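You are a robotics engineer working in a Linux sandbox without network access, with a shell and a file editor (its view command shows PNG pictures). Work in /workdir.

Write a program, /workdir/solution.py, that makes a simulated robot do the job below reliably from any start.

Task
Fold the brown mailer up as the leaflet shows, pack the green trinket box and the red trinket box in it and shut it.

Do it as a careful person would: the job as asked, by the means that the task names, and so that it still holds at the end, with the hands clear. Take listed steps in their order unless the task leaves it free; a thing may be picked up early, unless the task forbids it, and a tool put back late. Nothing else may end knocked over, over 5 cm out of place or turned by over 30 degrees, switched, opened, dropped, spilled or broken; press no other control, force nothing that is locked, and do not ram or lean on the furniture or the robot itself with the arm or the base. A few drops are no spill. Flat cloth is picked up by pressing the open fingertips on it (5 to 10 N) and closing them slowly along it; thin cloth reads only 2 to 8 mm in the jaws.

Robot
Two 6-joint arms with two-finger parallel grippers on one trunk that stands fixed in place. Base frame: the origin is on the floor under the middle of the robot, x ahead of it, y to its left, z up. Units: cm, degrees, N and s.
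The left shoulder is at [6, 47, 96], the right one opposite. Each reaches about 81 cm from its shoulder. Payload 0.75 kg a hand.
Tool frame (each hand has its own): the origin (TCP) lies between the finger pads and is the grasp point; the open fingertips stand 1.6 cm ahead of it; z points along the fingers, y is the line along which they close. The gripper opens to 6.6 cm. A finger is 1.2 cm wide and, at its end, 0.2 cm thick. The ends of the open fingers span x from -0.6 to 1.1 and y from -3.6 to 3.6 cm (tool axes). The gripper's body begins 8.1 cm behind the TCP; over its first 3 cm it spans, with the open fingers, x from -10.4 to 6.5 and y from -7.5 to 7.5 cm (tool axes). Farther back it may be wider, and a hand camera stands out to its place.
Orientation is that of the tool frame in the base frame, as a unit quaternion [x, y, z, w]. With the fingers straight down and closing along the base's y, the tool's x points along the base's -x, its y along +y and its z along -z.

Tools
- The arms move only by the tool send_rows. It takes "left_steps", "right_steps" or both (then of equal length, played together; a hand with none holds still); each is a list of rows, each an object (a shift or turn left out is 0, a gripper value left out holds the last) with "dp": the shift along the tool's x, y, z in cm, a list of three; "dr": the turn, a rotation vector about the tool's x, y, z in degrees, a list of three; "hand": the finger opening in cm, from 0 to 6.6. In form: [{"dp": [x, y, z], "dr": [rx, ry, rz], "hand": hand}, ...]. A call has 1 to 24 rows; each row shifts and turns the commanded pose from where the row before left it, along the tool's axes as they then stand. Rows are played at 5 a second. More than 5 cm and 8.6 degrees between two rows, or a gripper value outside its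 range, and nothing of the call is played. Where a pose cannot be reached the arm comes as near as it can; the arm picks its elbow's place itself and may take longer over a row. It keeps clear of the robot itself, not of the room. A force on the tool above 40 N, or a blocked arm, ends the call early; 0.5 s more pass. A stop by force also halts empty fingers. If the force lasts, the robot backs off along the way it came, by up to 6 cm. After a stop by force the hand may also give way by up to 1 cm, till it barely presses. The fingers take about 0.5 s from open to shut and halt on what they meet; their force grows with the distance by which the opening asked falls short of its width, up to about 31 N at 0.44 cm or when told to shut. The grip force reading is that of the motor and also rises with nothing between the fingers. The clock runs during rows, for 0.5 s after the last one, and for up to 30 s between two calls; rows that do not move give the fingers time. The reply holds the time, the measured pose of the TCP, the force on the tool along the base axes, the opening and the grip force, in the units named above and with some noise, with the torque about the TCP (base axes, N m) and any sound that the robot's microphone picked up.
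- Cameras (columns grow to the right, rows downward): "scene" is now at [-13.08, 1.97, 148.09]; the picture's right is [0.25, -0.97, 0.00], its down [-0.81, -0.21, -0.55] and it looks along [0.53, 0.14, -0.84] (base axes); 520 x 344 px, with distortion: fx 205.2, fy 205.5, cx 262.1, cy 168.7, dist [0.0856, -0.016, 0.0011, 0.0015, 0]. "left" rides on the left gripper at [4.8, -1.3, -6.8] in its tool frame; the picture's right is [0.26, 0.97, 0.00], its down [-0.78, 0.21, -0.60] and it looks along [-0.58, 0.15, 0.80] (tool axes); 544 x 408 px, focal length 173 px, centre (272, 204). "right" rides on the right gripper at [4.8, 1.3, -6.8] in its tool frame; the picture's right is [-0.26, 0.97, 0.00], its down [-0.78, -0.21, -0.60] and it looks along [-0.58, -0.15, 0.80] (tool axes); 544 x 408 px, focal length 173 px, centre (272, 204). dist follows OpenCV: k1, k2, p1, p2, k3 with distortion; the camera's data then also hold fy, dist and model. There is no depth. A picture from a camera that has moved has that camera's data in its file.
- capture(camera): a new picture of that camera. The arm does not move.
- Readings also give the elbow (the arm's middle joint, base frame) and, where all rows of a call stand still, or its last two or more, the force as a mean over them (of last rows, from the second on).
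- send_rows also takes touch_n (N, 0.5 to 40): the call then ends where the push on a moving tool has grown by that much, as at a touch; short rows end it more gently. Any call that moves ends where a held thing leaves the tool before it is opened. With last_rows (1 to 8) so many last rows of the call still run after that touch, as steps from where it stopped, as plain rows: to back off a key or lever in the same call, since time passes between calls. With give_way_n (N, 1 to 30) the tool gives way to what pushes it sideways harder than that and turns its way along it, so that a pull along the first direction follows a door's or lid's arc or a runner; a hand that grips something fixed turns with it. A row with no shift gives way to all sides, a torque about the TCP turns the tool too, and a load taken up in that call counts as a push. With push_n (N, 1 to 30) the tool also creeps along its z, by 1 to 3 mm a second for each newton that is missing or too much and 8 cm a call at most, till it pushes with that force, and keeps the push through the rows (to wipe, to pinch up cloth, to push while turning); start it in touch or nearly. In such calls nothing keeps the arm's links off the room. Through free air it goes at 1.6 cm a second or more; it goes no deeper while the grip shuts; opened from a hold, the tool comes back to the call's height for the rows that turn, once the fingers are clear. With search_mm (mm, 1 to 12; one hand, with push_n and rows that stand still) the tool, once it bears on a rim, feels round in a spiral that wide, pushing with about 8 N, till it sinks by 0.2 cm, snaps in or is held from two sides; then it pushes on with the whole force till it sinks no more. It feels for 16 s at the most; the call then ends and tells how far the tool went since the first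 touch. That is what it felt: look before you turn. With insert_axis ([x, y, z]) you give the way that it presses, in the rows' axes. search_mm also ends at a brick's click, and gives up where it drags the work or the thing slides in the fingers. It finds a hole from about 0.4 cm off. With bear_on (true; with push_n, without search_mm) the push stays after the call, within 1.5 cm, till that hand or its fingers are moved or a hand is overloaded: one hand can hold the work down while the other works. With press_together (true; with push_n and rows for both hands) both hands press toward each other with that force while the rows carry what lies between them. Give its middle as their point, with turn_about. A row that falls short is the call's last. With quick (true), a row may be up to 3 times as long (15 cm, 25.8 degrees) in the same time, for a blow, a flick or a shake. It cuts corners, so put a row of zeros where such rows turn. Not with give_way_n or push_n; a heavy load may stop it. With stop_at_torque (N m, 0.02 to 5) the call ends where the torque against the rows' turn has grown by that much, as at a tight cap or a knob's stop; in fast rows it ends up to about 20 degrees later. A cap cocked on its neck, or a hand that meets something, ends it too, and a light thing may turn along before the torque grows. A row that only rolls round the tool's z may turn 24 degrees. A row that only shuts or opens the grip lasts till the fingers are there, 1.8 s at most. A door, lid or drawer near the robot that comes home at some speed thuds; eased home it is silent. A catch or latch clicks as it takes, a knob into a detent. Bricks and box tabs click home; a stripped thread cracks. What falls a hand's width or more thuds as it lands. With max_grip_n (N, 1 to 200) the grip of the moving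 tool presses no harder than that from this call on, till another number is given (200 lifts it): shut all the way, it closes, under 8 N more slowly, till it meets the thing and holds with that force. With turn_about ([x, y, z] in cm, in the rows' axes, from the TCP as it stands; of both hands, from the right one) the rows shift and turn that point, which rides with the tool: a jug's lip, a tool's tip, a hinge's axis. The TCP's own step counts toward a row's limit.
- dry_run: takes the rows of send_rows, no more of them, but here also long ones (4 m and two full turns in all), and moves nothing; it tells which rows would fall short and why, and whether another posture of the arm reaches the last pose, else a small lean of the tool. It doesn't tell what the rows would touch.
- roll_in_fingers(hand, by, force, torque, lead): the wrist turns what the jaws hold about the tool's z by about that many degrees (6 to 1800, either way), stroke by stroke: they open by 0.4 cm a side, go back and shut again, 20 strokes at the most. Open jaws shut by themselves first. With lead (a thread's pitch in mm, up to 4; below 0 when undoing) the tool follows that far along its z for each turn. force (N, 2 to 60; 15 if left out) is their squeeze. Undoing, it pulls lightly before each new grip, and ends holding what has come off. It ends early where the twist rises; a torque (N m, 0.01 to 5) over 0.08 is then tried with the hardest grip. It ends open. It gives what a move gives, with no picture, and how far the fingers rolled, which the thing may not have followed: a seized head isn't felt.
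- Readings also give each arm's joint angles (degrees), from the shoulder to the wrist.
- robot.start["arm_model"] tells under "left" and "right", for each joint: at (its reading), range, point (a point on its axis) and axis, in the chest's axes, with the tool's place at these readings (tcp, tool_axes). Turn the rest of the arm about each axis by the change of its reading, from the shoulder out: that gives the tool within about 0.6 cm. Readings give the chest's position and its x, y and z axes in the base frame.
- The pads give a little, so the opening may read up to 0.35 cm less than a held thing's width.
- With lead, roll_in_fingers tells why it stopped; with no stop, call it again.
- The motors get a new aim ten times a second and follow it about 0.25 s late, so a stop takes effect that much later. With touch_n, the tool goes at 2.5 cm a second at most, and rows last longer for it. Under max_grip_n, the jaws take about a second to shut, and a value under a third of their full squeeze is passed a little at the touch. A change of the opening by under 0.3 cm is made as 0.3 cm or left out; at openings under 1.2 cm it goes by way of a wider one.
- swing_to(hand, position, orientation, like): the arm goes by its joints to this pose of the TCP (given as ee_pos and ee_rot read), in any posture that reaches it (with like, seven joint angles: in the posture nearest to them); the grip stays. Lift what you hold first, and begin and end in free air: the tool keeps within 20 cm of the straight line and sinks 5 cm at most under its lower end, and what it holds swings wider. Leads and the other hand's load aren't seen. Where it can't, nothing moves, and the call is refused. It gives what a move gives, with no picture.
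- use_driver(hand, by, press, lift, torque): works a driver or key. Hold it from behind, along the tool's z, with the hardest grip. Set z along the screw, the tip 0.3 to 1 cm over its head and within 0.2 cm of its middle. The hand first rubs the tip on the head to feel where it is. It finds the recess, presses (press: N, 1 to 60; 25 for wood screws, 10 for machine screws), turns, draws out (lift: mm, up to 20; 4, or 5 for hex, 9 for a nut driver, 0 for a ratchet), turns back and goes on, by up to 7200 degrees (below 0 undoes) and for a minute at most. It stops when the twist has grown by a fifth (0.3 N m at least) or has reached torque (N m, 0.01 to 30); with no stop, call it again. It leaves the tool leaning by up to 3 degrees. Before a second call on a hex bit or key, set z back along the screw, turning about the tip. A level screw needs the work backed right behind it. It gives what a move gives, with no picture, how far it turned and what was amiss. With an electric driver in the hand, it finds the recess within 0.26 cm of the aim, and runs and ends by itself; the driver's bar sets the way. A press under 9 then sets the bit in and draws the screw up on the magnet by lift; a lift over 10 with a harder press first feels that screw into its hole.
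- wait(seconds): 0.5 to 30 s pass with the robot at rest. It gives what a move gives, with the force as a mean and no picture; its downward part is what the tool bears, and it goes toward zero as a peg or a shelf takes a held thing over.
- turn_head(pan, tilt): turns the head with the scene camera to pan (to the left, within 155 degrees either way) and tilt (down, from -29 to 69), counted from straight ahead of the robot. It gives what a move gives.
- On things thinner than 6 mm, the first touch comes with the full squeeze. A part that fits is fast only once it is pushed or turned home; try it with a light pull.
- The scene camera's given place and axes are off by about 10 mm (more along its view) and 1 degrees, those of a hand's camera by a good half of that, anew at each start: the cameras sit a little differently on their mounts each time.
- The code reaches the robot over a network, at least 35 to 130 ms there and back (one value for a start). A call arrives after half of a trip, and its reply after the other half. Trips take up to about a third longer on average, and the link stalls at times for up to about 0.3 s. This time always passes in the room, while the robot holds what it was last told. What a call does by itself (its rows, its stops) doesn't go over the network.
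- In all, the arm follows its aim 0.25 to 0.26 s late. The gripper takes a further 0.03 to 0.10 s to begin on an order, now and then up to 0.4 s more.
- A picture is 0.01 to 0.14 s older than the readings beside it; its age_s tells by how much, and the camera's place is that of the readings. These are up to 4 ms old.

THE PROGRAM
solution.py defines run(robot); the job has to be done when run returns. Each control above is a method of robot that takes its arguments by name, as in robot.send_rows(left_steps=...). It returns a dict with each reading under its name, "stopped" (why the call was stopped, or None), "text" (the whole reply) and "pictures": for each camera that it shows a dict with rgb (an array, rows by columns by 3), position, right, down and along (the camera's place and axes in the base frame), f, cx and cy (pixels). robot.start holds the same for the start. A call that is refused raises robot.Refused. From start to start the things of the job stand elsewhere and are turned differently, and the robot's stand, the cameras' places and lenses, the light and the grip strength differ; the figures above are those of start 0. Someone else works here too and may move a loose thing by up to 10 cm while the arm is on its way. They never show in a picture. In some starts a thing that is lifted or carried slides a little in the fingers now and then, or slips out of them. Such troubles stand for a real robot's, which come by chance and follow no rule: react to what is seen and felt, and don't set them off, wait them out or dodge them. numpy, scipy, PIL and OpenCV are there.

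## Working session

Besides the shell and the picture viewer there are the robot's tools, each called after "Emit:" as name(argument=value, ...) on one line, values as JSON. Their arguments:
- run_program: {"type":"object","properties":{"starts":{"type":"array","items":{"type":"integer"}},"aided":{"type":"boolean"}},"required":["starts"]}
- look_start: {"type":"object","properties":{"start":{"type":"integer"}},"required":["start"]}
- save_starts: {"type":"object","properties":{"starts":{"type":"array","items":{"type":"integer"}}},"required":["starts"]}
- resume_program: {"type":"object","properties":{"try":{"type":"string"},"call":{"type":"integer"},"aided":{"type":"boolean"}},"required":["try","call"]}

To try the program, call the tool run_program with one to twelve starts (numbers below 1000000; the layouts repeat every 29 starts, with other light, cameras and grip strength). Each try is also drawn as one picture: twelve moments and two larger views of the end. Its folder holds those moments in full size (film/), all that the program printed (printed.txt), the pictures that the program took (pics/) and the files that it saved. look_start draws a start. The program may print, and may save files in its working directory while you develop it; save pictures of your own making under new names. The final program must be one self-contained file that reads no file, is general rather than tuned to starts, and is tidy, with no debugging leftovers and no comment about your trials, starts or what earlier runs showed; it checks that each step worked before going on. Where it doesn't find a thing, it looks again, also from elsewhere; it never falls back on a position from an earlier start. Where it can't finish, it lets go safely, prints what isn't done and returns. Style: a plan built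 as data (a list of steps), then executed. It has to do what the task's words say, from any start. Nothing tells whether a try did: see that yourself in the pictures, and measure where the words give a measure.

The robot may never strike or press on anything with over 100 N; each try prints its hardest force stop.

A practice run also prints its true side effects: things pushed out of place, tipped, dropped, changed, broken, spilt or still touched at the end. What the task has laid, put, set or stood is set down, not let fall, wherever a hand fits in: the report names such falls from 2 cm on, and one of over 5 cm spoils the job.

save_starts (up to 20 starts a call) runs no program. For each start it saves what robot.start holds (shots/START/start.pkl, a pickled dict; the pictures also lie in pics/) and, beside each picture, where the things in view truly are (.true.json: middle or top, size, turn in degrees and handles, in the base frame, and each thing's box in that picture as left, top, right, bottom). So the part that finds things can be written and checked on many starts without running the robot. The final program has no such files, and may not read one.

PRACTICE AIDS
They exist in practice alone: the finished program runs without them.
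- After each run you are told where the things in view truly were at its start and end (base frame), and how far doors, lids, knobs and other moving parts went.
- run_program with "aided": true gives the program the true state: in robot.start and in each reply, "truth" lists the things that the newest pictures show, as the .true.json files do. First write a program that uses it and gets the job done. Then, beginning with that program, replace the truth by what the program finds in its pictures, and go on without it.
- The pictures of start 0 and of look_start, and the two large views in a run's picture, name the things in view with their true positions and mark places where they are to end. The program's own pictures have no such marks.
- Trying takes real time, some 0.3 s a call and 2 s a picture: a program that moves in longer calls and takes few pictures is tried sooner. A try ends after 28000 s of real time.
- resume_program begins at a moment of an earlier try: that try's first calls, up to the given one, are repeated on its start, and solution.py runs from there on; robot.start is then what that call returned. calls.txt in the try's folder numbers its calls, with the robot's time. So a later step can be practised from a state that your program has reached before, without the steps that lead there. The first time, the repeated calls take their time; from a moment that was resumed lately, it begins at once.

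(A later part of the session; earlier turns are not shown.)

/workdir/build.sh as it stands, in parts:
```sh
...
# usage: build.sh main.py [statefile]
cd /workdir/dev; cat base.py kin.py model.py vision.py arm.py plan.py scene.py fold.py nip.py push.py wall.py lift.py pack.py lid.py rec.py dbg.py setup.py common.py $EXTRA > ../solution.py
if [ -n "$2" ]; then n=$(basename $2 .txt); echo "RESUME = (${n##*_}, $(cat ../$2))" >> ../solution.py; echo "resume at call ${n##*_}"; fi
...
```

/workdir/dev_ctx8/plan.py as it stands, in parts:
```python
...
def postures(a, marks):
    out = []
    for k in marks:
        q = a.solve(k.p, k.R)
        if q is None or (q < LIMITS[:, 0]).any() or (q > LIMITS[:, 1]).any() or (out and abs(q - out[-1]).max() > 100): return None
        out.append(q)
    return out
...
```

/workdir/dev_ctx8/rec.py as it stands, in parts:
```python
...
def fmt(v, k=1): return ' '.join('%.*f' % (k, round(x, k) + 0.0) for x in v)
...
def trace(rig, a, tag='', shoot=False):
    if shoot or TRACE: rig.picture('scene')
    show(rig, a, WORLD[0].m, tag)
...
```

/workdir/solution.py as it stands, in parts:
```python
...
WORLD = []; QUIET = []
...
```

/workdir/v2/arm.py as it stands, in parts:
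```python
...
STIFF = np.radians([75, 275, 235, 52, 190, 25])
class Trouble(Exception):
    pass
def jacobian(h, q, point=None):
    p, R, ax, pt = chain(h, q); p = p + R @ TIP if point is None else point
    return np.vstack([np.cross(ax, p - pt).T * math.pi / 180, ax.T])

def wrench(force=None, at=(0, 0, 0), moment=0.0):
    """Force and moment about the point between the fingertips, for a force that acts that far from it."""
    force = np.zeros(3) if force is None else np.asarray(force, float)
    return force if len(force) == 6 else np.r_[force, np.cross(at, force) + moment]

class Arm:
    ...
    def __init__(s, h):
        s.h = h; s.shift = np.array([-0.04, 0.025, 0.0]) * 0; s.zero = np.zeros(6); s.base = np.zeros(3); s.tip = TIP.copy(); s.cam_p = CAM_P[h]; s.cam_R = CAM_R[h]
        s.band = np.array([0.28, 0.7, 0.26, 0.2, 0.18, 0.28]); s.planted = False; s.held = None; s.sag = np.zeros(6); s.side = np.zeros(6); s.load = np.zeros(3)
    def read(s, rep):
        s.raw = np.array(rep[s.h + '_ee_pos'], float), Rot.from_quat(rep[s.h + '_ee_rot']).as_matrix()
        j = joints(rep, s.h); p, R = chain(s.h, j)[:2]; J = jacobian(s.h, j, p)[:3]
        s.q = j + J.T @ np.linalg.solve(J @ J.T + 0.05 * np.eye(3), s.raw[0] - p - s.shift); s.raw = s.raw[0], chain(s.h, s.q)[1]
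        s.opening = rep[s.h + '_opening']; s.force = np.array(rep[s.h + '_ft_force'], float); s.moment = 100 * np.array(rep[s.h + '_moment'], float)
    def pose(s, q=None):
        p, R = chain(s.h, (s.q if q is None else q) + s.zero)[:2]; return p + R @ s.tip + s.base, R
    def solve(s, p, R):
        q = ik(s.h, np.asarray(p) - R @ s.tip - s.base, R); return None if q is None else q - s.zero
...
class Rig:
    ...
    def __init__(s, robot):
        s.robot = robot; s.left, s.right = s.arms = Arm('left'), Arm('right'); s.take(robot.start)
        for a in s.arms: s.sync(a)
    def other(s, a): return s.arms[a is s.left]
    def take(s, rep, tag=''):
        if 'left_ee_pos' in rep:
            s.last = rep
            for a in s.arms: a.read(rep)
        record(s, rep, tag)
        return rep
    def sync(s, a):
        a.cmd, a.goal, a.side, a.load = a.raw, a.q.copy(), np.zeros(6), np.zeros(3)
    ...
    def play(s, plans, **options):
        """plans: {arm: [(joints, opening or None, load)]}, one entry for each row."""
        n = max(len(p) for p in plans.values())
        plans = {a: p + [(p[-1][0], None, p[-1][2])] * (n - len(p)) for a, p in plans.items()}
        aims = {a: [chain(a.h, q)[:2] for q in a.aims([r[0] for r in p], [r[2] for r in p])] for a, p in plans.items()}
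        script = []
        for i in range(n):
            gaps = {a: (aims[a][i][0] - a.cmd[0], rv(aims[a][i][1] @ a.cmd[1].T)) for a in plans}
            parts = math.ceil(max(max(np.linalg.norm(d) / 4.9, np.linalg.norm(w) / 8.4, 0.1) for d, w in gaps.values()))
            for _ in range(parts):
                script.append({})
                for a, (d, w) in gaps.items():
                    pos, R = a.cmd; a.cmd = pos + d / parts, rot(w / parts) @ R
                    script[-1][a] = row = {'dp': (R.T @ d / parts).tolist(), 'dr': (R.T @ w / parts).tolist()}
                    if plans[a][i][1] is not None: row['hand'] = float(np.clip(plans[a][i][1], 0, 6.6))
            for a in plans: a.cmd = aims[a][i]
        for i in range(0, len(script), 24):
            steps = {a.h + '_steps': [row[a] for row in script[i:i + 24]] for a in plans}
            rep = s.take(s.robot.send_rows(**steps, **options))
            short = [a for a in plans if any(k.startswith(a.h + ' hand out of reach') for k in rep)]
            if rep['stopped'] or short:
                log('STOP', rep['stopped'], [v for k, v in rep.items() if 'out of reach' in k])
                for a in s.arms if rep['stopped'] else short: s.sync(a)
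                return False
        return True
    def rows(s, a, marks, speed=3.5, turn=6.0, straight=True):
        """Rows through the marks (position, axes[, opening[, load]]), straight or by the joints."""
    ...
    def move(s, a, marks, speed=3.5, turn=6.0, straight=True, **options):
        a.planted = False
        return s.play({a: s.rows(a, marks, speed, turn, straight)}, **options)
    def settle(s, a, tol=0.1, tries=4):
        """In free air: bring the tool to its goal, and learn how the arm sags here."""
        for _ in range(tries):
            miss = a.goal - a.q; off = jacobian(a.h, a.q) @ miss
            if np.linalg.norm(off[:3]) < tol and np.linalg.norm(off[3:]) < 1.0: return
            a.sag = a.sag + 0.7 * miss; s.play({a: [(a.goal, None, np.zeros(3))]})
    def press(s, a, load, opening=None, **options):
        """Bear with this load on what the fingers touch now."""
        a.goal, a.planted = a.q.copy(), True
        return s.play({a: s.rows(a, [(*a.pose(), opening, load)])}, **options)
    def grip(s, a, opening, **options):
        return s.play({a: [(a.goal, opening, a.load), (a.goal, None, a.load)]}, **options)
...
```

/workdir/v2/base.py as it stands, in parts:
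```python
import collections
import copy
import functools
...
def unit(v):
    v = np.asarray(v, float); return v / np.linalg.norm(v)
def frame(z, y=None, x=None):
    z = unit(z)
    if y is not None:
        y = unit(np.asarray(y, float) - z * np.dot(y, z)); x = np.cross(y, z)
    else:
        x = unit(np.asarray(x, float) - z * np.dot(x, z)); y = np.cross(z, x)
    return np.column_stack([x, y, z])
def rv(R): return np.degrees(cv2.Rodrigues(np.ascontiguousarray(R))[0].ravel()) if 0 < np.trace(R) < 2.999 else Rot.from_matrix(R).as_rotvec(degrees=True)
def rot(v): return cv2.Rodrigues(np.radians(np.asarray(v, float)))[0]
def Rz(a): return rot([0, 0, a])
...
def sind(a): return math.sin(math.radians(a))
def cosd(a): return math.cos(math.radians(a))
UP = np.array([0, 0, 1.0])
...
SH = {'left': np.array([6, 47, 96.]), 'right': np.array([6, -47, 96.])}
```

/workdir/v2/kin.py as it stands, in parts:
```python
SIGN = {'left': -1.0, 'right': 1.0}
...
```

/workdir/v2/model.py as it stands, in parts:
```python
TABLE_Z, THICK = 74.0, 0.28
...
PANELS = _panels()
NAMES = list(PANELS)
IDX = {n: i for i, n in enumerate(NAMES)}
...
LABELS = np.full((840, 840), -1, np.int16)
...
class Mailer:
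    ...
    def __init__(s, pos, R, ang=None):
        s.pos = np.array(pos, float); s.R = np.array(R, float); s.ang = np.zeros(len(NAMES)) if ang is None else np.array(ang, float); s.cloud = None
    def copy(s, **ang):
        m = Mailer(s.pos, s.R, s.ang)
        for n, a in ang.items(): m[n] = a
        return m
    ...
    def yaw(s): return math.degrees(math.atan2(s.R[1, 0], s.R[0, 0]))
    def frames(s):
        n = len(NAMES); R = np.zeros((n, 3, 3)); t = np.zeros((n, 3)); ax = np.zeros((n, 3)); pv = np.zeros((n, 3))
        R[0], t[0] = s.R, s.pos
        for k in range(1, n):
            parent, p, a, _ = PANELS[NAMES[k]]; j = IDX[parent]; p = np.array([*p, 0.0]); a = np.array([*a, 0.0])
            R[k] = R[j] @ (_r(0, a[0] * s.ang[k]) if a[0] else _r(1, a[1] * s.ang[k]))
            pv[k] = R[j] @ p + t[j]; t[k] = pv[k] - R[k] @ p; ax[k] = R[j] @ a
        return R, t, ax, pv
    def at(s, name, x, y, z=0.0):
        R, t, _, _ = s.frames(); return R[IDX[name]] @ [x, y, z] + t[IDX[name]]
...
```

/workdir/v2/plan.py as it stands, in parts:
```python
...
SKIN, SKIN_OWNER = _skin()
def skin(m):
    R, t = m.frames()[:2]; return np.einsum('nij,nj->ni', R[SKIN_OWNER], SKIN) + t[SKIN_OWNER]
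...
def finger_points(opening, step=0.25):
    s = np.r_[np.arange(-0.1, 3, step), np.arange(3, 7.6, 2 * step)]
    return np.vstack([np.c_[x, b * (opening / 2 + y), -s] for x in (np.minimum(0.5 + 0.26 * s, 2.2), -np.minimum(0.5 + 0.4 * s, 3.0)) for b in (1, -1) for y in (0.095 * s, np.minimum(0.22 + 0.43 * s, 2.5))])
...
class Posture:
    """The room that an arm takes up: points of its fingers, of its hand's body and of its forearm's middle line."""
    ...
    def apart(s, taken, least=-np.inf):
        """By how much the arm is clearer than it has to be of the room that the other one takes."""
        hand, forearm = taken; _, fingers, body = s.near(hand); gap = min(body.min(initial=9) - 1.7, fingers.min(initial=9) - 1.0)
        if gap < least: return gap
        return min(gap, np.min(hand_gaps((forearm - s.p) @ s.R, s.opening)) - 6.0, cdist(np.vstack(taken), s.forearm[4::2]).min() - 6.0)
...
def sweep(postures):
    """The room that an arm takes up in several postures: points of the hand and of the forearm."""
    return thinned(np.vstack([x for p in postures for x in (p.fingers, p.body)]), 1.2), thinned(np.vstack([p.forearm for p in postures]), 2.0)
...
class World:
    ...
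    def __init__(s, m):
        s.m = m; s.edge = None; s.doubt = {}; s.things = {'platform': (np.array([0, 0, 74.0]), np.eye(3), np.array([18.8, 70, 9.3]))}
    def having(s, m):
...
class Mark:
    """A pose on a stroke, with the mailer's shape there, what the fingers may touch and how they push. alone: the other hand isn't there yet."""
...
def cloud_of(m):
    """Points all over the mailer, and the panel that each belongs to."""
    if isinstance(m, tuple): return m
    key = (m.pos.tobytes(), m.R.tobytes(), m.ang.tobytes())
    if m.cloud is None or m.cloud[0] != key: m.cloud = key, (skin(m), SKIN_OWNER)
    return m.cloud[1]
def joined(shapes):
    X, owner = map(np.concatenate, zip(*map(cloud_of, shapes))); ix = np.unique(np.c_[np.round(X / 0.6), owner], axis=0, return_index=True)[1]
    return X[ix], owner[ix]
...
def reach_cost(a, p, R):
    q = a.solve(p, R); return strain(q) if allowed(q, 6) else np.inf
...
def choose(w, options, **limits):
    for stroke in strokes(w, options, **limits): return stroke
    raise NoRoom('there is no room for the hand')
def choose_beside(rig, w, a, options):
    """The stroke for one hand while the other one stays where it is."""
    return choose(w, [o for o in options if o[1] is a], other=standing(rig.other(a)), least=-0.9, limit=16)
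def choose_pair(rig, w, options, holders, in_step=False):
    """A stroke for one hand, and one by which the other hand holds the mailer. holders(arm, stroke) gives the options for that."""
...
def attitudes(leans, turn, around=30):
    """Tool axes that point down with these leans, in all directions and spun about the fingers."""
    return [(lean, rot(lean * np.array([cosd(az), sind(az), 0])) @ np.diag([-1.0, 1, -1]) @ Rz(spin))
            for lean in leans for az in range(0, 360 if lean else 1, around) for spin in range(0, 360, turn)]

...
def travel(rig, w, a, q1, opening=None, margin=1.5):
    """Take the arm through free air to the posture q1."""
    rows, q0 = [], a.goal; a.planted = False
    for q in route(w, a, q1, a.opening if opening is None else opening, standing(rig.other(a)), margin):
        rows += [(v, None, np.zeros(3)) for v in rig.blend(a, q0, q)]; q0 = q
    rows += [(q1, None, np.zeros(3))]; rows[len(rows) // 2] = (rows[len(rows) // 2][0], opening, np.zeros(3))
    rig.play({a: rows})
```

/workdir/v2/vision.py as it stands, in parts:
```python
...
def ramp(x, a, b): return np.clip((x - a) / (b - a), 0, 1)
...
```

```bash
cd /workdir/v2; python3 - <<'E'
import re
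m=open('model.py').read()
m=m.replace("s.cloud = None\n","s.known = {}\n")
m=m.replace("    def frames(s):\n        n = len(NAMES)","""    def memo(s):
        key = (s.pos.tobytes(), s.R.tobytes(), s.ang.tobytes())
        if s.known.get('key') != key: s.known = {'key': key}
        return s.known
    def frames(s):
        \"\"\"For each panel: its turn and shift from the flat blank, and its crease's axis and a point on that.\"\"\"
        if 'frames' in s.memo(): return s.known['frames']
        n = len(NAMES)""").replace("        return R, t, ax, pv\n","        s.known['frames'] = R, t, ax, pv\n        return R, t, ax, pv\n")
open('model.py','w').write(m)
p=open('plan.py').read()
p=p.replace("""    key = (m.pos.tobytes(), m.R.tobytes(), m.ang.tobytes())
    if m.cloud is None or m.cloud[0] != key: m.cloud = key, (skin(m), SKIN_OWNER)
    return m.cloud[1]
""","""    if 'cloud' not in m.memo(): m.known['cloud'] = skin(m), SKIN_OWNER
    return m.known['cloud']
""")
open('plan.py','w').write(p)
a=open('arm.py').read()
a=a.replace("""class Trouble(Exception):
    pass
""","""class Trouble(Exception):
    \"\"\"A step can't go on as planned.\"\"\"
class NoRoom(Trouble):
    \"\"\"The hands can't do a step where the mailer lies.\"\"\"
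class Slipped(Trouble):
    \"\"\"What the jaws held has left them.\"\"\"
class Moved(Trouble):
    \"\"\"A thing isn't where it was seen.\"\"\"
""").replace(" s.shift = np.array([-0.04, 0.025, 0.0]) * 0;","").replace(" - p - s.shift)"," - p)").replace("100 * np.array(rep[s.h + '_moment'], float)","100 * np.array(rep[s.h + '_moment'], float); s.squeeze = rep[s.h + '_grip_force']").replace("; s.moment = 100 * np.array(rep[s.h + '_moment'], float)","")
a=a.replace("""                for a in s.arms if rep['stopped'] else short: s.sync(a)
                return False
        return True
""","""                for a in s.arms if rep['stopped'] else short: s.sync(a)
                raise (Slipped if 'held thing left' in str(rep['stopped']) else Trouble)(rep['stopped'] or 'a pose is out of reach')
""").replace("return s.play(","s.play(")
a=a.replace("""        if 'left_ee_pos' in rep:
            s.last = rep
""","""        s.clicks += sum(line.count('click') for line in rep.get('text', '').splitlines() if 'heard' in line)
        if 'left_ee_pos' in rep:
""").replace("s.robot = robot; s.left","s.robot = robot; s.clicks = 0; s.head = None; s.left")
open('arm.py','w').write(a)
E
cat > hold.py <<'E'

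CREASE = {'F': 16.1, 'B': 16.1, 'L': 14.4, 'T': 13.4, 'e': 4.8, 'o': 11.3, 't': 10.7, 'i': 10.7, 'w': 10.1}
def hand_of(name): return -1 if name[0] == 'l' else 1
def springs_to(angle): return max(0.0, 0.58 * (angle - 13))
def moment(name, angle, rest):
    """What it takes (N cm) to bend a crease to that angle from where it rests."""
    peak = 15 + max(rest, 0) / 0.58
    return CREASE[name[-1]] * (1.4 + 0.002 * angle) * min(1.0, max(0.0, angle - rest) / (peak - rest))
def bending_force(m, shape, names, point, helped=0.0, softness=1.0):
    """The force at a point that holds these creases of the mailer in that shape."""
    _, _, axes, pivots = shape.frames(); levers = np.array([np.cross(axes[IDX[n]], point - pivots[IDX[n]]) for n in names])
    need = np.array([moment(n, shape[n], m[n]) for n in names]) - helped
    return np.linalg.solve(levers.T @ levers + softness * np.eye(3), levers.T @ need)
def lowest(R, opening):
    """The height of the fingers' lowest point, from between the fingertips."""
    return (finger_points(opening) @ R[2]).min()
def bearing(shape, panel, x, y, R, opening=0.0, finger=0):
    """Where the hand is when a finger bears on the panel's outer face at (x, y)."""
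    A, t = (v[IDX[panel]] for v in shape.frames()[:2]); p = A @ [x, y, 0] + t - R[:, 1] * finger * opening / 2
    P = finger_points(round(opening, 1)); P = (p + P[P[:, 1] * finger >= 0] @ R.T - t) @ A
    u = np.clip((P[:, :2] + [21, 13]) * 20, 0, 839).astype(int); on = LABELS[u[:, 1], u[:, 0]] == IDX[panel]
    return p - A[:, 2] * (P[on, 2].max(initial=0) + THICK / 2)
def option(cost, a, make, *values, counted=0.0): return cost + counted, a, functools.partial(make, *values), counted

def finger_holds(a, m, cloud, spots):
    """The shut fingers bear on the floor, or on the top of a finished side wall. spots: (cost, x, y)."""
    def make(p, R, touch):
        p = p - lowest(R, 0) * UP
        return [Mark(p + 2.5 * UP - 0.5 * R[:, 2], R, 0, m, alone=True), Mark(p, R, 0, cloud, touch)]
    for cost, x, y in spots:
        on_wall = abs(x) > 7.5; p = m.at('floor', x, y, 5.55 if on_wall else THICK / 2)
        touch = [n for n in NAMES if n[0] == 'lr'[x > 0] and n[1] != 'w'] if on_wall else ('floor', 'B', 'table')
        for lean, R in attitudes((0, 14, 28), 180) if on_wall else attitudes((0, 14, 28, 42), 45):
            R = m.R @ R; effort = reach_cost(a, p, R)
            if effort < 3: yield option(cost + (lean / (30 if on_wall else 45)) ** 2, a, make, p, R, touch, counted=effort)
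def wall_holds(a, m, cloud, spots):
    """The jaws take the front wall from above and press it down. spots: (cost, x)."""
    upright = m.copy(F=max(m['F'], 87))
    def make(x, R):
        p = m.at('F', x, -9.0)
        return [Mark(p - 4 * R[:, 2], R, 2.6, m, alone=True), Mark(p, R, 2.6, m, ('F',), alone=True), Mark(upright.at('F', x, -9.0), R, 0.3, cloud, ('F',))]
    for (cost, x), side, out, flip in itertools.product(spots, (0, 15, -15, 30, -30, 42, -42), (0, 10), (1, -1)):
        yield option(cost + (side / 40) ** 2 + out / 30, a, make, x, m.R @ rot([out, 0, 0]) @ rot([0, side, 0]) @ frame(-UP, y=[0, flip, 0]))
def holds(m, floor=(), wall=()):
    def options(a, stroke):
        cloud = joined([k.m for k in stroke.marks]); return [*finger_holds(a, m, cloud, floor), *wall_holds(a, m, cloud, wall)]
    return options

def stand_by(rig, w, a, margin=1.5):
    p = np.array([30, 3 - 39 * SIGN[a.h], 105.0]); travel(rig, w, a, a.solve(p, stance(a.h, p, 5, 0, 0)), margin=margin)
def stance(h, p, lean, swing, spin):
    """Tool axes at p: leaning away from the shoulder, swung to the left of that, and spun about the fingers."""
    d = np.asarray(p) - SH[h]
    return Rz(math.degrees(math.atan2(d[1], d[0]))) @ rot([swing, -lean, 0]) @ np.diag([-1.0, 1, -1]) @ Rz(spin)
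def approach(rig, w, stroke):
    """Bring the hand to the start of its stroke."""
    a = stroke.arm; travel(rig, w, a, stroke.postures[0].q, stroke.marks[0].opening); rig.settle(a, 0.15)
def begin(rig, w, stroke):
    """Take the other arm away if it is in the way, go to the start and see that the mailer hasn't moved meanwhile."""
    b = rig.other(stroke.arm)
    if Posture(b, b.q, b.opening).apart(sweep(stroke.postures)) < 2.5: stand_by(rig, w, b)
    approach(rig, w, stroke); check_still(rig, w)
def bear_down(rig, a, force):
    load = force
    for _ in range(3):
        rig.press(a, -load * UP)
        if abs(a.force[2] - force) < 3: break
        load = min(force + 10, load + 0.8 * (force - a.force[2]))
def take(rig, a, mark):
    """Go in with open jaws and shut them."""
    rig.move(a, [mark], speed=1.2); rig.settle(a); rig.grip(a, 0, max_grip_n=200)
def hold_down(rig, w, hold, force):
    a, last = hold.arm, hold.marks[-1]; begin(rig, w, hold)
    if len(hold.marks) == 2: rig.move(a, [(last.p + 0.7 * UP, last.R)], speed=0.8)
    else: take(rig, a, hold.marks[1])
    rig.move(a, [(last.p, last.R, None, -6 * UP)], speed=0.4); bear_down(rig, a, force); trace(rig, a, 'hold')
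def withdraw(rig, a, *shifts):
    """Stop pushing, then shift the hand."""
    p, R = a.pose(); a.goal = a.q.copy(); rig.move(a, [(p + shift, R) for shift in (0, *shifts)], speed=1.5)
def release(rig, a, opening, distance):
    """Open the jaws where they are and draw them back."""
    a.goal = a.q.copy(); rig.move(a, [(*a.pose(), opening)]); rig.grip(a, opening); withdraw(rig, a, -distance * a.pose()[1][:, 2])
def let_go(rig, hold):
    if len(hold.marks) == 2: withdraw(rig, hold.arm, 3 * UP)
    else: release(rig, hold.arm, 2.6, np.linalg.norm(hold.marks[0].p - hold.marks[1].p) + 0.5)
def beside(rig, w, stroke, options):
    """With the mailer held: see where it lies now, fit the stroke to that and go to its start."""
    glance(rig, w); stroke = choose_beside(rig, w, stroke.arm, options(w.m)); describe(w, stroke); approach(rig, w, stroke)
    return stroke.marks

def between(a, marks):
    """Steps through the marks, with the jaws moving a little at a time."""
    steps = []
    for k in marks:
        p, R, opening, load = steps[-1] if steps else (*a.pose(a.goal), a.opening, wrench(a.load)); turn = rv(k.R @ R.T)
        n = 0 if k.opening is None else math.ceil(abs(k.opening - opening) / 0.6 - 0.3)
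        steps += [(p + (k.p - p) * t, rot(turn * t) @ R, opening + (k.opening - opening) * t, load + (wrench(k.load) - load) * t) for t in np.arange(1, n) / max(n, 1)]
        steps.append((k.p, k.R, k.opening, wrench(k.load)))
    return steps
def braced(b, load):
    """A row in which the holding arm leans against the other one's push."""
    return b.goal, None, np.r_[-0.6 * load[:2], b.load[2]]
def stretched(rows, n): return [rows[((i + 1) * len(rows) - 1) // n] for i in range(n)]
def pushing(mark, load): return Mark(mark.p, mark.R, mark.opening, mark.m, load=load)
def gripping(marks): return [Mark(k.p, k.R, None, k.m, load=k.load) for k in marks]
def follow(rig, a, marks, most, extra=(0, 0, 0), holder=None, holder_marks=None, **options):
    """Go through the marks; where the hand lags, it pushes harder, by up to most newtons. Returns that extra force."""
    a.planted = False
    for i, k in enumerate(marks):
        plans = {a: rig.rows(a, between(a, [pushing(k, wrench(k.load) + wrench(extra))]), 0.8)}
        if holder_marks: plans[holder] = stretched(rig.rows(holder, [holder_marks[i]], 0.3), len(plans[a]))
        elif holder: plans[holder] = [braced(holder, load) for _, _, load in plans[a]]
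        rig.play(plans, **options); trace(rig, a, 'follow x[%s]' % fmt(np.array(extra) @ WORLD[0].m.R, 0), True); lag = k.p - a.pose()[0]
        if np.linalg.norm(lag) > 3.5: raise Trouble('the %s hand is held up' % a.h)
        J = jacobian(a.h, a.q)[:3] * 180 / math.pi; soft = J @ (J.T / np.degrees(STIFF)[:, None]) / 100
        extra = extra + 0.6 * np.linalg.solve(soft + 0.05 * np.eye(3), lag); extra *= min(1, most / (np.linalg.norm(extra) + 1e-9))
    return extra
def ease_back(rig, a, marks, holder):
    """Go back through the marks with a fading push, so that the flap doesn't snap."""
    rows = rig.rows(a, between(a, [pushing(k, k.load * ramp(-i, 1 - len(marks), 1)) for i, k in enumerate(marks[::-1])]), 1.5)
    rig.play({a: rows, holder: [braced(holder, load) for _, _, load in rows]})
E
cat > fold.py <<'E'

def curled(m, side, outer, rolled):
    """The mailer with a side flap's outer wall at one angle, and its two upper creases bent by rolled in all."""
    top = min(max(m[side + 't'], 0.5 * rolled if rolled < 28 else 0.8 * rolled - 8), 95)
    return m.copy(**{side + 'o': outer, side + 't': top, side + 'i': rolled - top}, **{side + ear: max(m[side + ear], outer) for ear in ('fe', 'be')})
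def inward(m, name): return m.R[:, 1] if name == 'F' else -hand_of(name) * m.R[:, 0]
def on_flap(name, r, along):
    """The point of the blank that lies r beyond a flap's crease."""
    return (along, -5.65 - r) if name == 'F' else (hand_of(name) * (r + (8.0 if name[-1] == 'e' else 14.3)), along)
def lying(m, name):
    """Whether a flap's edge is too near the table for a fingertip to get under it."""
    return m.at(name, *on_flap(name, FLAP, LIFT_SPOTS[name[-1]][0]))[2] < TABLE_Z + 1.1
def rolled_in(m, side): return m[side + 'o'] > 75 and m[side + 't'] + m[side + 'i'] > 160

FLAP = 5.31
LIFT_SPOTS = {'F': (-2.6, 2.6, -5.0, 5.0), 'e': (7.9,), 'i': (0.0, -0.8, 0.8)}
PRY_FORCE = {'F': 10, 'e': 6, 'i': 7}
SIDE_CURL = (2, 3), (5, 8), (9, 13), (14, 21), (20, 30), (27, 36), (35, 41), (46, 46), (58, 51), (70, 56), (82, 62)
def hook_point(R, d, opening):
    """The lowest point on the inner edge of the fingertip that pushes along d, from between the fingertips."""
    return np.r_[(R @ [0, -np.sign(R[:, 1] @ d) * opening / 2, 0.1])[:2], lowest(R, opening)]
def lift_options(rig, m, name, top):
    """The inner face of a finger takes a flap by its edge and carries it round: off the table if it lies there, else to the angle top."""
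    side, d, flat, squeeze = name[0], inward(m, name), lying(m, name), PRY_FORCE[name[-1]]
    if name[-1] == 'i':
        hinges = side + 'o', side + 't', name
        shapes = [curled(m, side, outer, max(rolled, m[name] + m[side + 't'])) for outer, rolled in SIDE_CURL if m[side + 'o'] < outer <= (35 if flat else top)]
    else:
        hinges = name,; angles = (5, 11, 18, 27, 38) if flat else [t for t in (20, 30, 42, 55, 70, 85, 100, 115, 130, 143, 155) if t < top - 4] + [top]
        shapes = [m.copy(**{name: t}) for t in angles if t > m[name] + 2]
    def make(R, y):
        finger = -np.sign(R[:, 1] @ d); edge = m.at(name, *on_flap(name, FLAP, y), -THICK / 2); lap = 0 if flat else min(1.3, edge[2] - TABLE_Z - 0.15)
        grab = lambda shape: shape.at(name, *on_flap(name, FLAP, y), -THICK / 2) + lap * R[:, 2] / -R[2, 2] + 0.095 * lap * d
        wide = 6.0 if flat else 3.6; start = grab(m) - 0.5 * d - hook_point(R, d, wide) + (TABLE_Z - edge[2]) * flat * UP; touch = (*hinges, 'table')
        marks = [Mark(start - 0.3 * d - 2.5 * R[:, 2], R, wide, m), Mark(start, R, wide, m, touch)]; hook = hook_point(R, d, 3.6)
        for shape in shapes:
            slope = sum(shape[n] for n in hinges); radius = FLAP - lap - (1.7 - lap) * ramp(slope, 75, 115)
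            along = shape.at(name, *on_flap(name, 0, y)) - shape.at(name, *on_flap(name, 1, y))
            p = bearing(shape, name, *on_flap(name, radius, y), R, 3.6, finger) if slope > 68 and not flat else grab(shape) - hook
            force = bending_force(m, shape, hinges, shape.at(name, *on_flap(name, FLAP if slope < 68 else radius, y)))
            force += along * max(0, squeeze - force @ d) * (ramp(slope, 75, 30) if flat else ramp(slope, 70, 10))
            marks.append(Mark(p, R, 3.6, shape, touch, wrench(force, hook)))
        return marks
    for (k, y), a, lean, flip in itertools.product(enumerate(LIFT_SPOTS[name[-1]]), rig.arms, (0, 5, -5, 10, -10) if flat else (0, 10, -10, 20, -20, 28, -28), (1, -1)):
        R = rot(lean * d) @ rot(-(5.5 if flat else 12) * np.cross(UP, d)) @ frame(-UP, y=d * flip)
        yield option(0.2 * k + (lean / (8 if flat else 20)) ** 2, a, make, R, y)
def plan_lift(rig, w, name, top):
    m, away = w.m, -hand_of(name)
    if name == 'F': holders = holds(m, [(0.05 * abs(abs(x) - 3) + 0.1 * abs(y), x, y) for x in (-6.5, -4, -1, 1, 4, 6.5) for y in (-1, 1.5)])
    elif name[-1] == 'e': holders = holds(m, [(0.05 * x + 0.1 * (8 - y), away * x, y) for x in (1, 4, 6.5) for y in (8, 4)])
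    elif rolled_in(m, 'lr'[away > 0]): holders = holds(m, [(0.1 * abs(y), away * 7.9, y) for y in (0, -2)] + [(0.3, away * x, -0.5) for x in (0, 3)])
    else: holders = holds(m, [(0.1 * (x + 3), away * x, y) for x in (-1, 1, 3) for y in (-1.5, 0.5)], [(0.6 + 0.1 * x, away * x) for x in (2.2, 4)])
    return choose_pair(rig, w, lift_options(rig, m, name, top), holders)
def pry(rig, a, b, marks, d, squeeze):
    """The gripper's own force limit keeps the finger against the card's edge while the arm lifts it."""
    k = marks[1]; rig.move(a, [(k.p + 0.6 * UP, k.R)], speed=1.0); rig.settle(a); rig.move(a, [(k.p - 0.35 * UP, k.R, None, -UP)], speed=0.3); trace(rig, a, 'land')
    rise = min(0.2, (a.pose()[0] - k.p) @ UP) * UP; rig.press(a, 0 * UP, 0, max_grip_n=1.5); rig.play({b: [braced(b, squeeze * d)]})
    rig.press(a, squeeze * d, 0, max_grip_n=squeeze / 2); trace(rig, a, 'squeeze'); shift = rise + ((a.pose()[0] - k.p) @ d + 0.7) * d
    with contextlib.suppress(Slipped):
        for k in marks[2:]:
            if a.opening < 1.6: break
            rig.move(a, [(k.p + shift, k.R, None, k.load)], speed=0.4); trace(rig, a, 'pry', True)
    rig.play({b: [braced(b, 0 * d)]}); p, R = a.pose(); a.goal = a.q.copy()
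    rig.move(a, [(p, R, 5.0), (p - 0.8 * d, R), (p - 0.8 * d + 3 * UP, R)], speed=1.5, max_grip_n=200)
def lift(rig, w, stroke, name, top):
    a, b, d = stroke.arm, stroke.hold.arm, inward(w.m, name); hold_down(rig, w, stroke.hold, 22)
    marks = beside(rig, w, stroke, lambda m: lift_options(rig, m, name, top)); start = marks[1]
    if start.opening > 5: pry(rig, a, b, marks, d, PRY_FORCE[name[-1]])
    else:
        rig.move(a, [start], speed=1.0); rig.settle(a); first = Mark(start.p + 0.55 * d, start.R, start.opening, w.m, (), marks[2].load * [1, 1, 0, 0, 0, 0])
        follow(rig, a, [first] + marks[2:], 5, holder=b)
        ease_back(rig, a, [k for k in marks[2:] if k.m[name[0] + 'o' if name[-1] == 'i' else name] > springs_to(top) - 14], b); withdraw(rig, a, -d, -d + 5 * UP)
    let_go(rig, stroke.hold)

def round_options(rig, m, name, spot, shapes, turns, limit):
    """The shut fingers take a small flap round by its outer face. turns: (cost, function from first tool axes and shape to tool axes)."""
    rest = m[name]; normals = np.array([shape.axes(name)[:, 2] for shape in shapes]); ends = [0, len(shapes) // 2, -1]
    def make(first, turn):
        marks = []
        for shape, normal in zip(shapes, normals):
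            R = turn(first, shape); touch = (name, PANELS[name][0]) if shape[name] > 150 else (name,)
            marks.append(Mark(bearing(shape, name, *spot, R), R, 0, shape, touch, normal * moment(name, shape[name], rest) / 3.55))
        start, R = marks[0].p - 0.75 * normals[0], marks[0].R
        return [Mark(start - 3.8 * R[:, 2], R, 0, m), Mark(start, R, 0, m)] + marks
    for lean, R in attitudes(limit, 30, 20):
        R = m.R @ R
        for cost, turn in turns if -R[:, 2] @ normals[0] < 0.45 else ():
            axes = [turn(R, shapes[i]) for i in ends]; against = max(-A[:, 2] @ normals[i] for A, i in zip(axes, ends))
            for a in rig.arms if against < 0.45 else ():
                effort = reach_cost(a, shapes[0].at(name, *spot), axes[0])
                if effort < 3: effort = max(effort, reach_cost(a, shapes[-1].at(name, *spot), axes[-1]))
                if effort < 3: yield option(cost + (lean / 68) ** 2 + 3 * max(0, against) ** 2, a, make, R, turn, counted=effort)
def angles_to(rest, top, step): return np.linspace(rest, top, max(1, math.ceil((top - rest) / step)) + 1)
def ear_options(rig, m, ear):
    front, sx = ear[1] == 'f', hand_of(ear); wall = lambda t: {'F': max(86, m['F'])} if front else {'B': m['B'] + (min(m['B'], 18) - m['B']) * ramp(t, 100, 175)}
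    shapes = [m.copy(**{ear: t}, **wall(t)) for t in angles_to(m[ear], 174, 18)]
    turns = [(swing / 150, lambda R, shape, swing=swing: Rz(-sx * swing * ramp(shape[ear], 45, 174)) @ R) for swing in ((0,) if front else (0, 25, 50))]
    return round_options(rig, m, ear, (sx * 11.7, -8.1) if front else (sx * 11.9, 9.2), shapes, turns, (0, 14, 28, 42, 52, 60))
def plan_ear(rig, w, ear):
    away = -hand_of(ear)
    if ear[1] == 'f': holders = holds(w.m, wall=[(0.1 * x, away * x) for x in (2.2, 4.2, 6)])
    else: holders = holds(w.m, [(0.08 * abs(x - 1), away * x, y) for x in (-1, 2, 5) for y in (-2, 1)])
    return choose_pair(rig, w, ear_options(rig, w.m, ear), holders)
def push_round(rig, w, stroke, name, options, force):
    a, b = stroke.arm, stroke.hold.arm; hold_down(rig, w, stroke.hold, force); marks = beside(rig, w, stroke, options)
    rig.move(a, [marks[1]], speed=1.5); follow(rig, a, marks[2:], 5, holder=b)
    ease_back(rig, a, [k for k in marks[2:] if k.m[name] > 68], b); withdraw(rig, a, -5 * a.pose()[1][:, 2]); let_go(rig, stroke.hold)
def fold_ear(rig, w, stroke, ear): push_round(rig, w, stroke, ear, lambda m: ear_options(rig, m, ear), 22)

def back_options(a, m, ear):
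    """The jaws take a back ear as a handle, swing the back wall up by it and press the ear down on the floor."""
    spot = hand_of(ear) * 11.2, 7.5; rest = m['B']; touch = (ear, ear[0] + 'fe', 'floor', ear[0] + 'o', 'table')
    def make(first, last, flip):
        marks = []
        for t in angles_to(rest, 92, 13):
            shape = m.copy(B=t, **{ear: 82}); p = shape.at(ear, *spot); _, y, z = (p - shape.at('B', 0, 5.65)) @ m.R; need = moment('B', t, rest)
            R = m.R @ rot([last + (first - last) * (92 - t) / 92, 0, 0]) @ frame(-UP, y=[flip, 0, 0])
            push = np.clip((need + 18 * y) / z, 0, 8); down = 18 if push else 24 if t > 91 else need / -y
            marks.append(Mark(p, R, 0.3, shape.copy(B=min(t, 88)), touch, m.R @ [0, -push, -down], t < 91))
        p, R = m.at(ear, *spot), marks[0].R
        return [Mark(p - 3.5 * R[:, 2], R, 3.5, m, alone=True), Mark(p, R, 3.5, m, touch, alone=True)] + marks
    for first, last, flip in itertools.product((-30, -20, -10, 0), (12, 16, 20, 24, 28, 35), (1, -1)):
        yield option(((last - 20) / 20) ** 2 + ((first + 30) / 30) ** 2, a, make, first, last, flip)
def plan_back(rig, w): return choose(w, [o for a in rig.arms for o in back_options(a, w.m, 'lbe')])
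def take_back(rig, w, stroke):
    a = stroke.arm; begin(rig, w, stroke); take(rig, a, stroke.marks[1]); trace(rig, a, 'grip', True)
    if a.opening < 0.08: raise Trouble('the jaws missed the ear')
    follow(rig, a, gripping(stroke.marks[2:]), 6); bear_down(rig, a, 24)
def raise_back(rig, w, stroke):
    take_back(rig, w, stroke); back = [k for k in stroke.marks[2:] if k.m['B'] > 42][-2::-1]
    rig.move(stroke.arm, [(k.p, k.R, None, k.load * ramp(k.m['B'], 45, 100)) for k in back], speed=1.2); release(rig, stroke.arm, 3.0, 4)

def roll_options(rig, m, side):
    """One fingertip rolls the inner wall over the ears while the other finger backs the outer wall."""
    sx, inner = hand_of(side), side + 'i'; d = inward(m, inner); hinges = side + 'o', side + 't', inner; outer0, rolled0 = m[side + 'o'], m[side + 't'] + m[inner]
    stages = [(outer0, rolled0, 1), (0.6 * outer0 + 28, 0.6 * rolled0 + 22, 1), (72, 55, 1), (84, 68, 1), (92, 80, 1), (92, 90, 1), (92, 102, 1), (92, 116, 0.75), (91, 134, 0.4), (90, 150, 0.23), (90, 180, 0.19)]
    shapes = [curled(m, side, max(outer, outer0), max(rolled, rolled0)) for outer, rolled, _ in stages]
    def make(out, forward, y, flip):
        marks = []
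        for shape, (_, rolled, share) in zip(shapes, stages):
            lean = out * share; R = m.R @ rot([0, sx * lean, 0]) @ rot([forward, 0, 0]) @ frame(-UP, y=[flip, 0, 0]); finger = np.sign(R[:, 1] @ d)
            p = bearing(shape, inner, sx * 17.9, y, R, 0.0, finger); span = min(6.5, (p - shape.at(side + 'o', sx * 12.5, 0, -THICK / 2)) @ d / cosd(lean))
            backed = rolled > 75 and p[2] - span * sind(lean) < TABLE_Z + 4.95; span = span if backed else 5.5; tip = R[:, 1] * finger * span / 2
            force = (bending_force(m, shape, hinges, p) + 3 * d * backed) * ramp(rolled, 180, 135)
            marks.append(Mark(p - tip, R, max(span, 1.2), shape, (*hinges, side + 'fe', side + 'be'), wrench(force, tip)))
        k = marks[0]; start = k.p - m.axes(inner)[:, 2] * [1, 1, 0] - 0.3 * d
        return [Mark(start - 3.5 * k.R[:, 2], k.R, k.opening, m), Mark(start, k.R, k.opening, m)] + marks
    for a, out, forward, y, flip in itertools.product(rig.arms, (19, 24), (0, 7, 12, 18, 24, 32), (0.0, 0.8, -1.5), (1, -1)):
        yield option((forward / 28) ** 2 + 0.1 * abs(y) + (24 - out) / 15, a, make, out, forward, y, flip)
def plan_roll(rig, w, side):
    m, far = w.m, 'lr'[side == 'l']
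    if rolled_in(m, far): return choose_pair(rig, w, roll_options(rig, m, side), holds(m, [(0.1 * abs(y), hand_of(far) * 7.9, y) for y in (0, -2)]))
    return choose_pair(rig, w, roll_options(rig, m.copy(B=88, **{far + 'be': 90}), side), lambda a, stroke: back_options(a, m, far + 'be'))
def squeeze_home(rig, a, mark, axis):
    """The jaws squeeze the double wall while the hand rocks, so that the tabs creep over the floor into their slots."""
    rig.press(a, 0 * UP, 0, max_grip_n=200); trace(rig, a, 'squeeze', True); p = np.r_[mark.p[:2], a.pose()[0][2]]
    for swing in (8, 8, 12):
        for lean in (swing, -3):
            rig.move(a, [(p, rot(lean * axis) @ mark.R, None, -3 * UP)], turn=2.5); trace(rig, a, 'rock %d' % lean, True)
        if a.opening < 1.05: break
def roll_side(rig, w, stroke, side):
    a, hold = stroke.arm, stroke.hold; b, by_ear = hold.arm, len(hold.marks) > 3
    if by_ear:
        take_back(rig, w, hold); p, R = b.pose(); turn = rot(-9 * w.m.R[:, 0])
        rig.move(b, [(p + (turn - np.eye(3)) @ w.m.R @ [0, -3.2, 1.5], turn @ R, None, -7 * UP)], speed=0.3); w.m['B'] = 87; trace(rig, b, 'hold', True)
    else: hold_down(rig, w, hold, 18)
    marks = beside(rig, w, stroke, lambda m: roll_options(rig, m.copy(B=max(m['B'], 87)), side)); rig.move(a, [marks[1]], speed=1.5)
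    extra = follow(rig, a, marks[2:6], 3, holder=b, max_grip_n=200); follow(rig, a, marks[6:-1], 5, extra, holder=b)
    squeeze_home(rig, a, marks[-1], hand_of(side) * w.m.R[:, 1]); release(rig, a, 3.2, 6.5); trace(rig, a, 'open', True)
    if by_ear: release(rig, b, 2.5, 6)
    else: let_go(rig, hold)
def plan_seat(rig, w, side): return choose(w, [o for a in rig.arms for o in finger_holds(a, w.m, cloud_of(w.m), [(0, hand_of(side) * 7.8, 0)])])
def seat(rig, w, stroke, side):
    """The shut fingers press the top of a rolled wall down till its tabs click."""
    hold_down(rig, w, stroke, 18); trace(rig, stroke.arm, 'seat', True); let_go(rig, stroke); w.seated.add(side)
E
cat > lid.py <<'E'

def wing_options(rig, m, wing):
    shapes = [m.copy(**{wing: t}) for t in angles_to(m[wing], 172, 18)]
    turns = [(lean / 100, lambda R, shape, lean=lean: rot(lean * ramp(shape[wing], 0, 170) * np.cross(shape.axes(wing)[:, 2], UP)) @ R) for lean in (18, 32)]
    return round_options(rig, m, wing, (hand_of(wing) * 10.6, 18.9), shapes, turns, (0, 14, 28, 42))
def lid_holds(a, m, cloud, spots):
    """The jaws reach over the tuck flap, take the upright lid and press it down."""
    def make(x, R):
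        p = m.at('L', x, 20.6)
        return [Mark(p - 7.5 * R[:, 2], R, 2.6, m, alone=True), Mark(p, R, 2.6, m, ('L', 'T'), alone=True), Mark(p, R, 0.3, cloud, ('L', 'T'))]
    for (cost, x), side, flip in itertools.product(spots, (0, 15, -15, 28, -28), (1, -1)):
        yield option(cost + (side / 40) ** 2, a, make, x, m.axes('L') @ rot([0, 0, side]) @ frame([0, -1, 0], y=[0, 0, flip]))
def plan_wing(rig, w, wing):
    spots = [(0.08 * x, -hand_of(wing) * x) for x in (0, 2, 4)]
    return choose_pair(rig, w, wing_options(rig, w.m, wing), lambda a, stroke: lid_holds(a, w.m, joined([k.m for k in stroke.marks]), spots))
def fold_wing(rig, w, stroke, wing): push_round(rig, w, stroke, wing, lambda m: wing_options(rig, m, wing), 12)

TUCK_BEND = (0, 0), (5, 11), (8, 24), (8, 39), (8, 54), (8, 69), (8, 82), (19, 69), (31, 55), (43, 42), (30, 38), (17, 36)
def plan_tuck(rig, w):
    """The jaws take the tuck flap of the upright lid and bend it forward, then the lid a little."""
    m = w.m; shapes = [m.copy(L=max(lid, m['L']), T=max(flap, m['T'])) for lid, flap in TUCK_BEND]
    def make(x, side, flip):
        marks = []
        for i, shape in enumerate(shapes):
            R = shape.axes('T') @ rot([0, 0, side]) @ frame([0, -1, 0], y=[0, 0, flip]); p, crease = shape.at('T', x, 23.9), shape.at('T', x, 21.91)
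            rest = m if i < 7 else m.copy(T=36, L=17 if i > 9 else m['L']); lid, flap = (moment(n, shape[n], rest[n]) for n in 'LT')
            _, y, z = (crease - shape.at('L', x, 10.94)) @ m.R; down = 8 * ramp(shape['L'], 60, 5); force = m.R @ [0, (flap - lid - down * y) / z, -down]
            marks.append(Mark(p, R, 0.3, shape, ('T',), wrench(force, moment=(flap - np.cross(p - crease, force) @ m.R[:, 0]) * m.R[:, 0])))
        first, last = marks[0], marks[-1]
        return [Mark(first.p - 5 * first.R[:, 2], first.R, 2.6, m), Mark(first.p, first.R, 2.6, m, ('T',)), *marks, Mark(last.p - 5 * last.R[:, 2], last.R, 2.6, last.m)]
    return choose(w, [option(0.1 * abs(x) + (side / 50) ** 2, a, make, x, side, flip)
                      for a, x, side, flip in itertools.product(rig.arms, (0, 3, -3), (0, 10, -10, 20, -20, 35, -35, 50, -50, 60, -60), (1, -1))])
def fold_tuck(rig, w, stroke):
    a = stroke.arm; begin(rig, w, stroke); take(rig, a, stroke.marks[1]); trace(rig, a, 'grip', True)
    follow(rig, a, gripping(stroke.marks[2:-1]), 0); release(rig, a, 2.6, 5.5)

TUCK_SPOT, LID_SPOT = 25.1, 13.2
TUCK_IN = (0, 0, 2), (47, 72, 4), (50, 85, 5), (53, 97, 6), (57, 107, 7), (62, 111, 7), (67, 111, 7), (72, 109, 8)
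def steering_force(m, shape, anchor=0.0):
    """The force of a fingertip on the tuck flap that holds it and the lid in that shape, while another presses on the lid."""
    return bending_force(m, shape, 'LT', shape.at('T', 0, TUCK_SPOT), np.array([(LID_SPOT - 10.94) * anchor, 0]), 0.05)
def closing_shapes(m):
    """The lid comes down under a force that is straight down; then the flap is turned in, with the anchor's force for each shape."""
    lowering = [m]
    for lid in np.linspace(m['L'], max(45, m['L'] + 3), 6)[1:]:
        tries = [m.copy(L=lid, T=t) for t in np.arange(m['T'], max(100, m['T'] + 1), 2)]
        lowering.append(min(tries, key=lambda shape: abs(steering_force(m, shape) @ (m.R[:, 1] + 0.08 * UP))))
    half = lowering[-1]
    return lowering, [(m.copy(L=max(lid, half['L']), T=max(flap, half['T'])), force) for lid, flap, force in TUCK_IN]
def plan_lid(rig, w):
    """One fingertip on the tuck flap steers both it and the lid; the other hand bears on the lid near its crease, against that push."""
    m = w.m; lowering, tucking = closing_shapes(m)
    def steer(side, spin, first, last):
        marks = []
        for shape, anchor in [(shape, 0) for shape in lowering] + tucking[1:]:
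            R = m.R @ rot([first + (last - first) * ramp(shape['L'] + shape['T'], 80, 170), 0, 0]) @ rot([0, side, 0]) @ frame(-UP, y=[1, 0, 0]) @ Rz(spin)
            touch = ('T', 'F') if shape['L'] > 65 else ('T',); alone = len(marks) < len(lowering) - 1
            marks.append(Mark(bearing(shape, 'T', 0, TUCK_SPOT, R), R, 0, shape, touch, steering_force(m, shape, anchor), alone))
        start, R = marks[0].p + UP, marks[0].R
        return [Mark(start - 3 * R[:, 2], R, 0, m, alone=True), Mark(start, R, 0, m, alone=True)] + marks
    def anchor(x, R):
        marks = [Mark(bearing(shape, 'L', x, LID_SPOT, R), R, 0, shape, ('L', 'B'), force * shape.axes('L') @ [0, 0.2 * ramp(shape['T'], 60, 85), 1]) for shape, force in tucking]
        start = marks[0].p - 0.8 * unit(marks[0].load)
        return [Mark(start - 2.5 * R[:, 2], R, 0, marks[0].m), Mark(start, R, 0, marks[0].m)] + marks
    def anchors(a, stroke):
        for x, (lean, R) in itertools.product((0, 2, -2), attitudes((0, 14, 28, 42), 45)):
            effort = reach_cost(a, lowering[-1].at('L', x, LID_SPOT), m.R @ R)
            if effort < 3 and R[1, 2] < 0.15: yield option(0.15 * abs(x) + (lean / 45) ** 2, a, anchor, x, m.R @ R, counted=effort)
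    return choose_pair(rig, w, [option((side / 45) ** 2 + (45 - last) / 30 + first / 30, a, steer, side, spin, first, last) for a, side, spin, (first, last)
                                in itertools.product(rig.arms, (0, 15, -15, 28, -28, 40, -40), range(0, 360, 45), ((0, 45), (0, 35), (10, 45)))], anchors)
def shut_lid(rig, w, stroke):
    m, a, marks, hold = w.m, stroke.arm, stroke.marks, stroke.hold; b, half = hold.arm, len(marks) - len(TUCK_IN)
    begin(rig, w, stroke); rig.move(a, [marks[1]], speed=1.5); rig.settle(a); extra = follow(rig, a, marks[2:half + 1], 1.5); w.m = marks[half].m
    approach(rig, w, hold); rig.move(b, [hold.marks[1]], speed=1.5); rig.settle(b); rig.move(b, [hold.marks[2]], speed=0.4); trace(rig, b, 'anchor', True)
    follow(rig, a, marks[half + 1:], 3, extra, b, hold.marks[3:]); p, R = a.pose(); a.goal = a.q.copy(); clear = p - 1.5 * m.R[:, 1] + 0.5 * UP
    rig.play({a: rig.rows(a, [(clear, R), (clear - 4 * R[:, 2], R)], 1.0), b: [(b.goal, None, -9 * UP)]}); trace(rig, a, 'away', True)
    R = hold.marks[0].R; level = bearing(m.copy(L=90, T=90), 'L', 0, LID_SPOT, R)[2]
    rig.move(b, [(np.r_[b.pose()[0][:2], level], R, None, -20 * UP)], speed=0.2); trace(rig, b, 'press', True); withdraw(rig, b, 4 * UP)
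E
sed -i 's/^import copy$/import contextlib\nimport copy/' base.py; sed -i 's/s.m = m; s.edge = None; s.doubt = {};/s.m = m; s.edge = None; s.seated = set();/' plan.py
python3 - <<'E'
import pickle,numpy as np
for h in ('left','right'):
    P=np.array([pickle.load(open(f'/workdir/shots/{s}/start.pkl','rb'))[h+'_ee_pos'] for s in range(29)]); print(h,P.min(0),P.max(0))
E
```

```text
left [26.79  9.05 97.13] [ 45.61  33.75 106.89]
right [ 24.73 -71.81  94.41] [ 38.31  -3.16 107.22]
```

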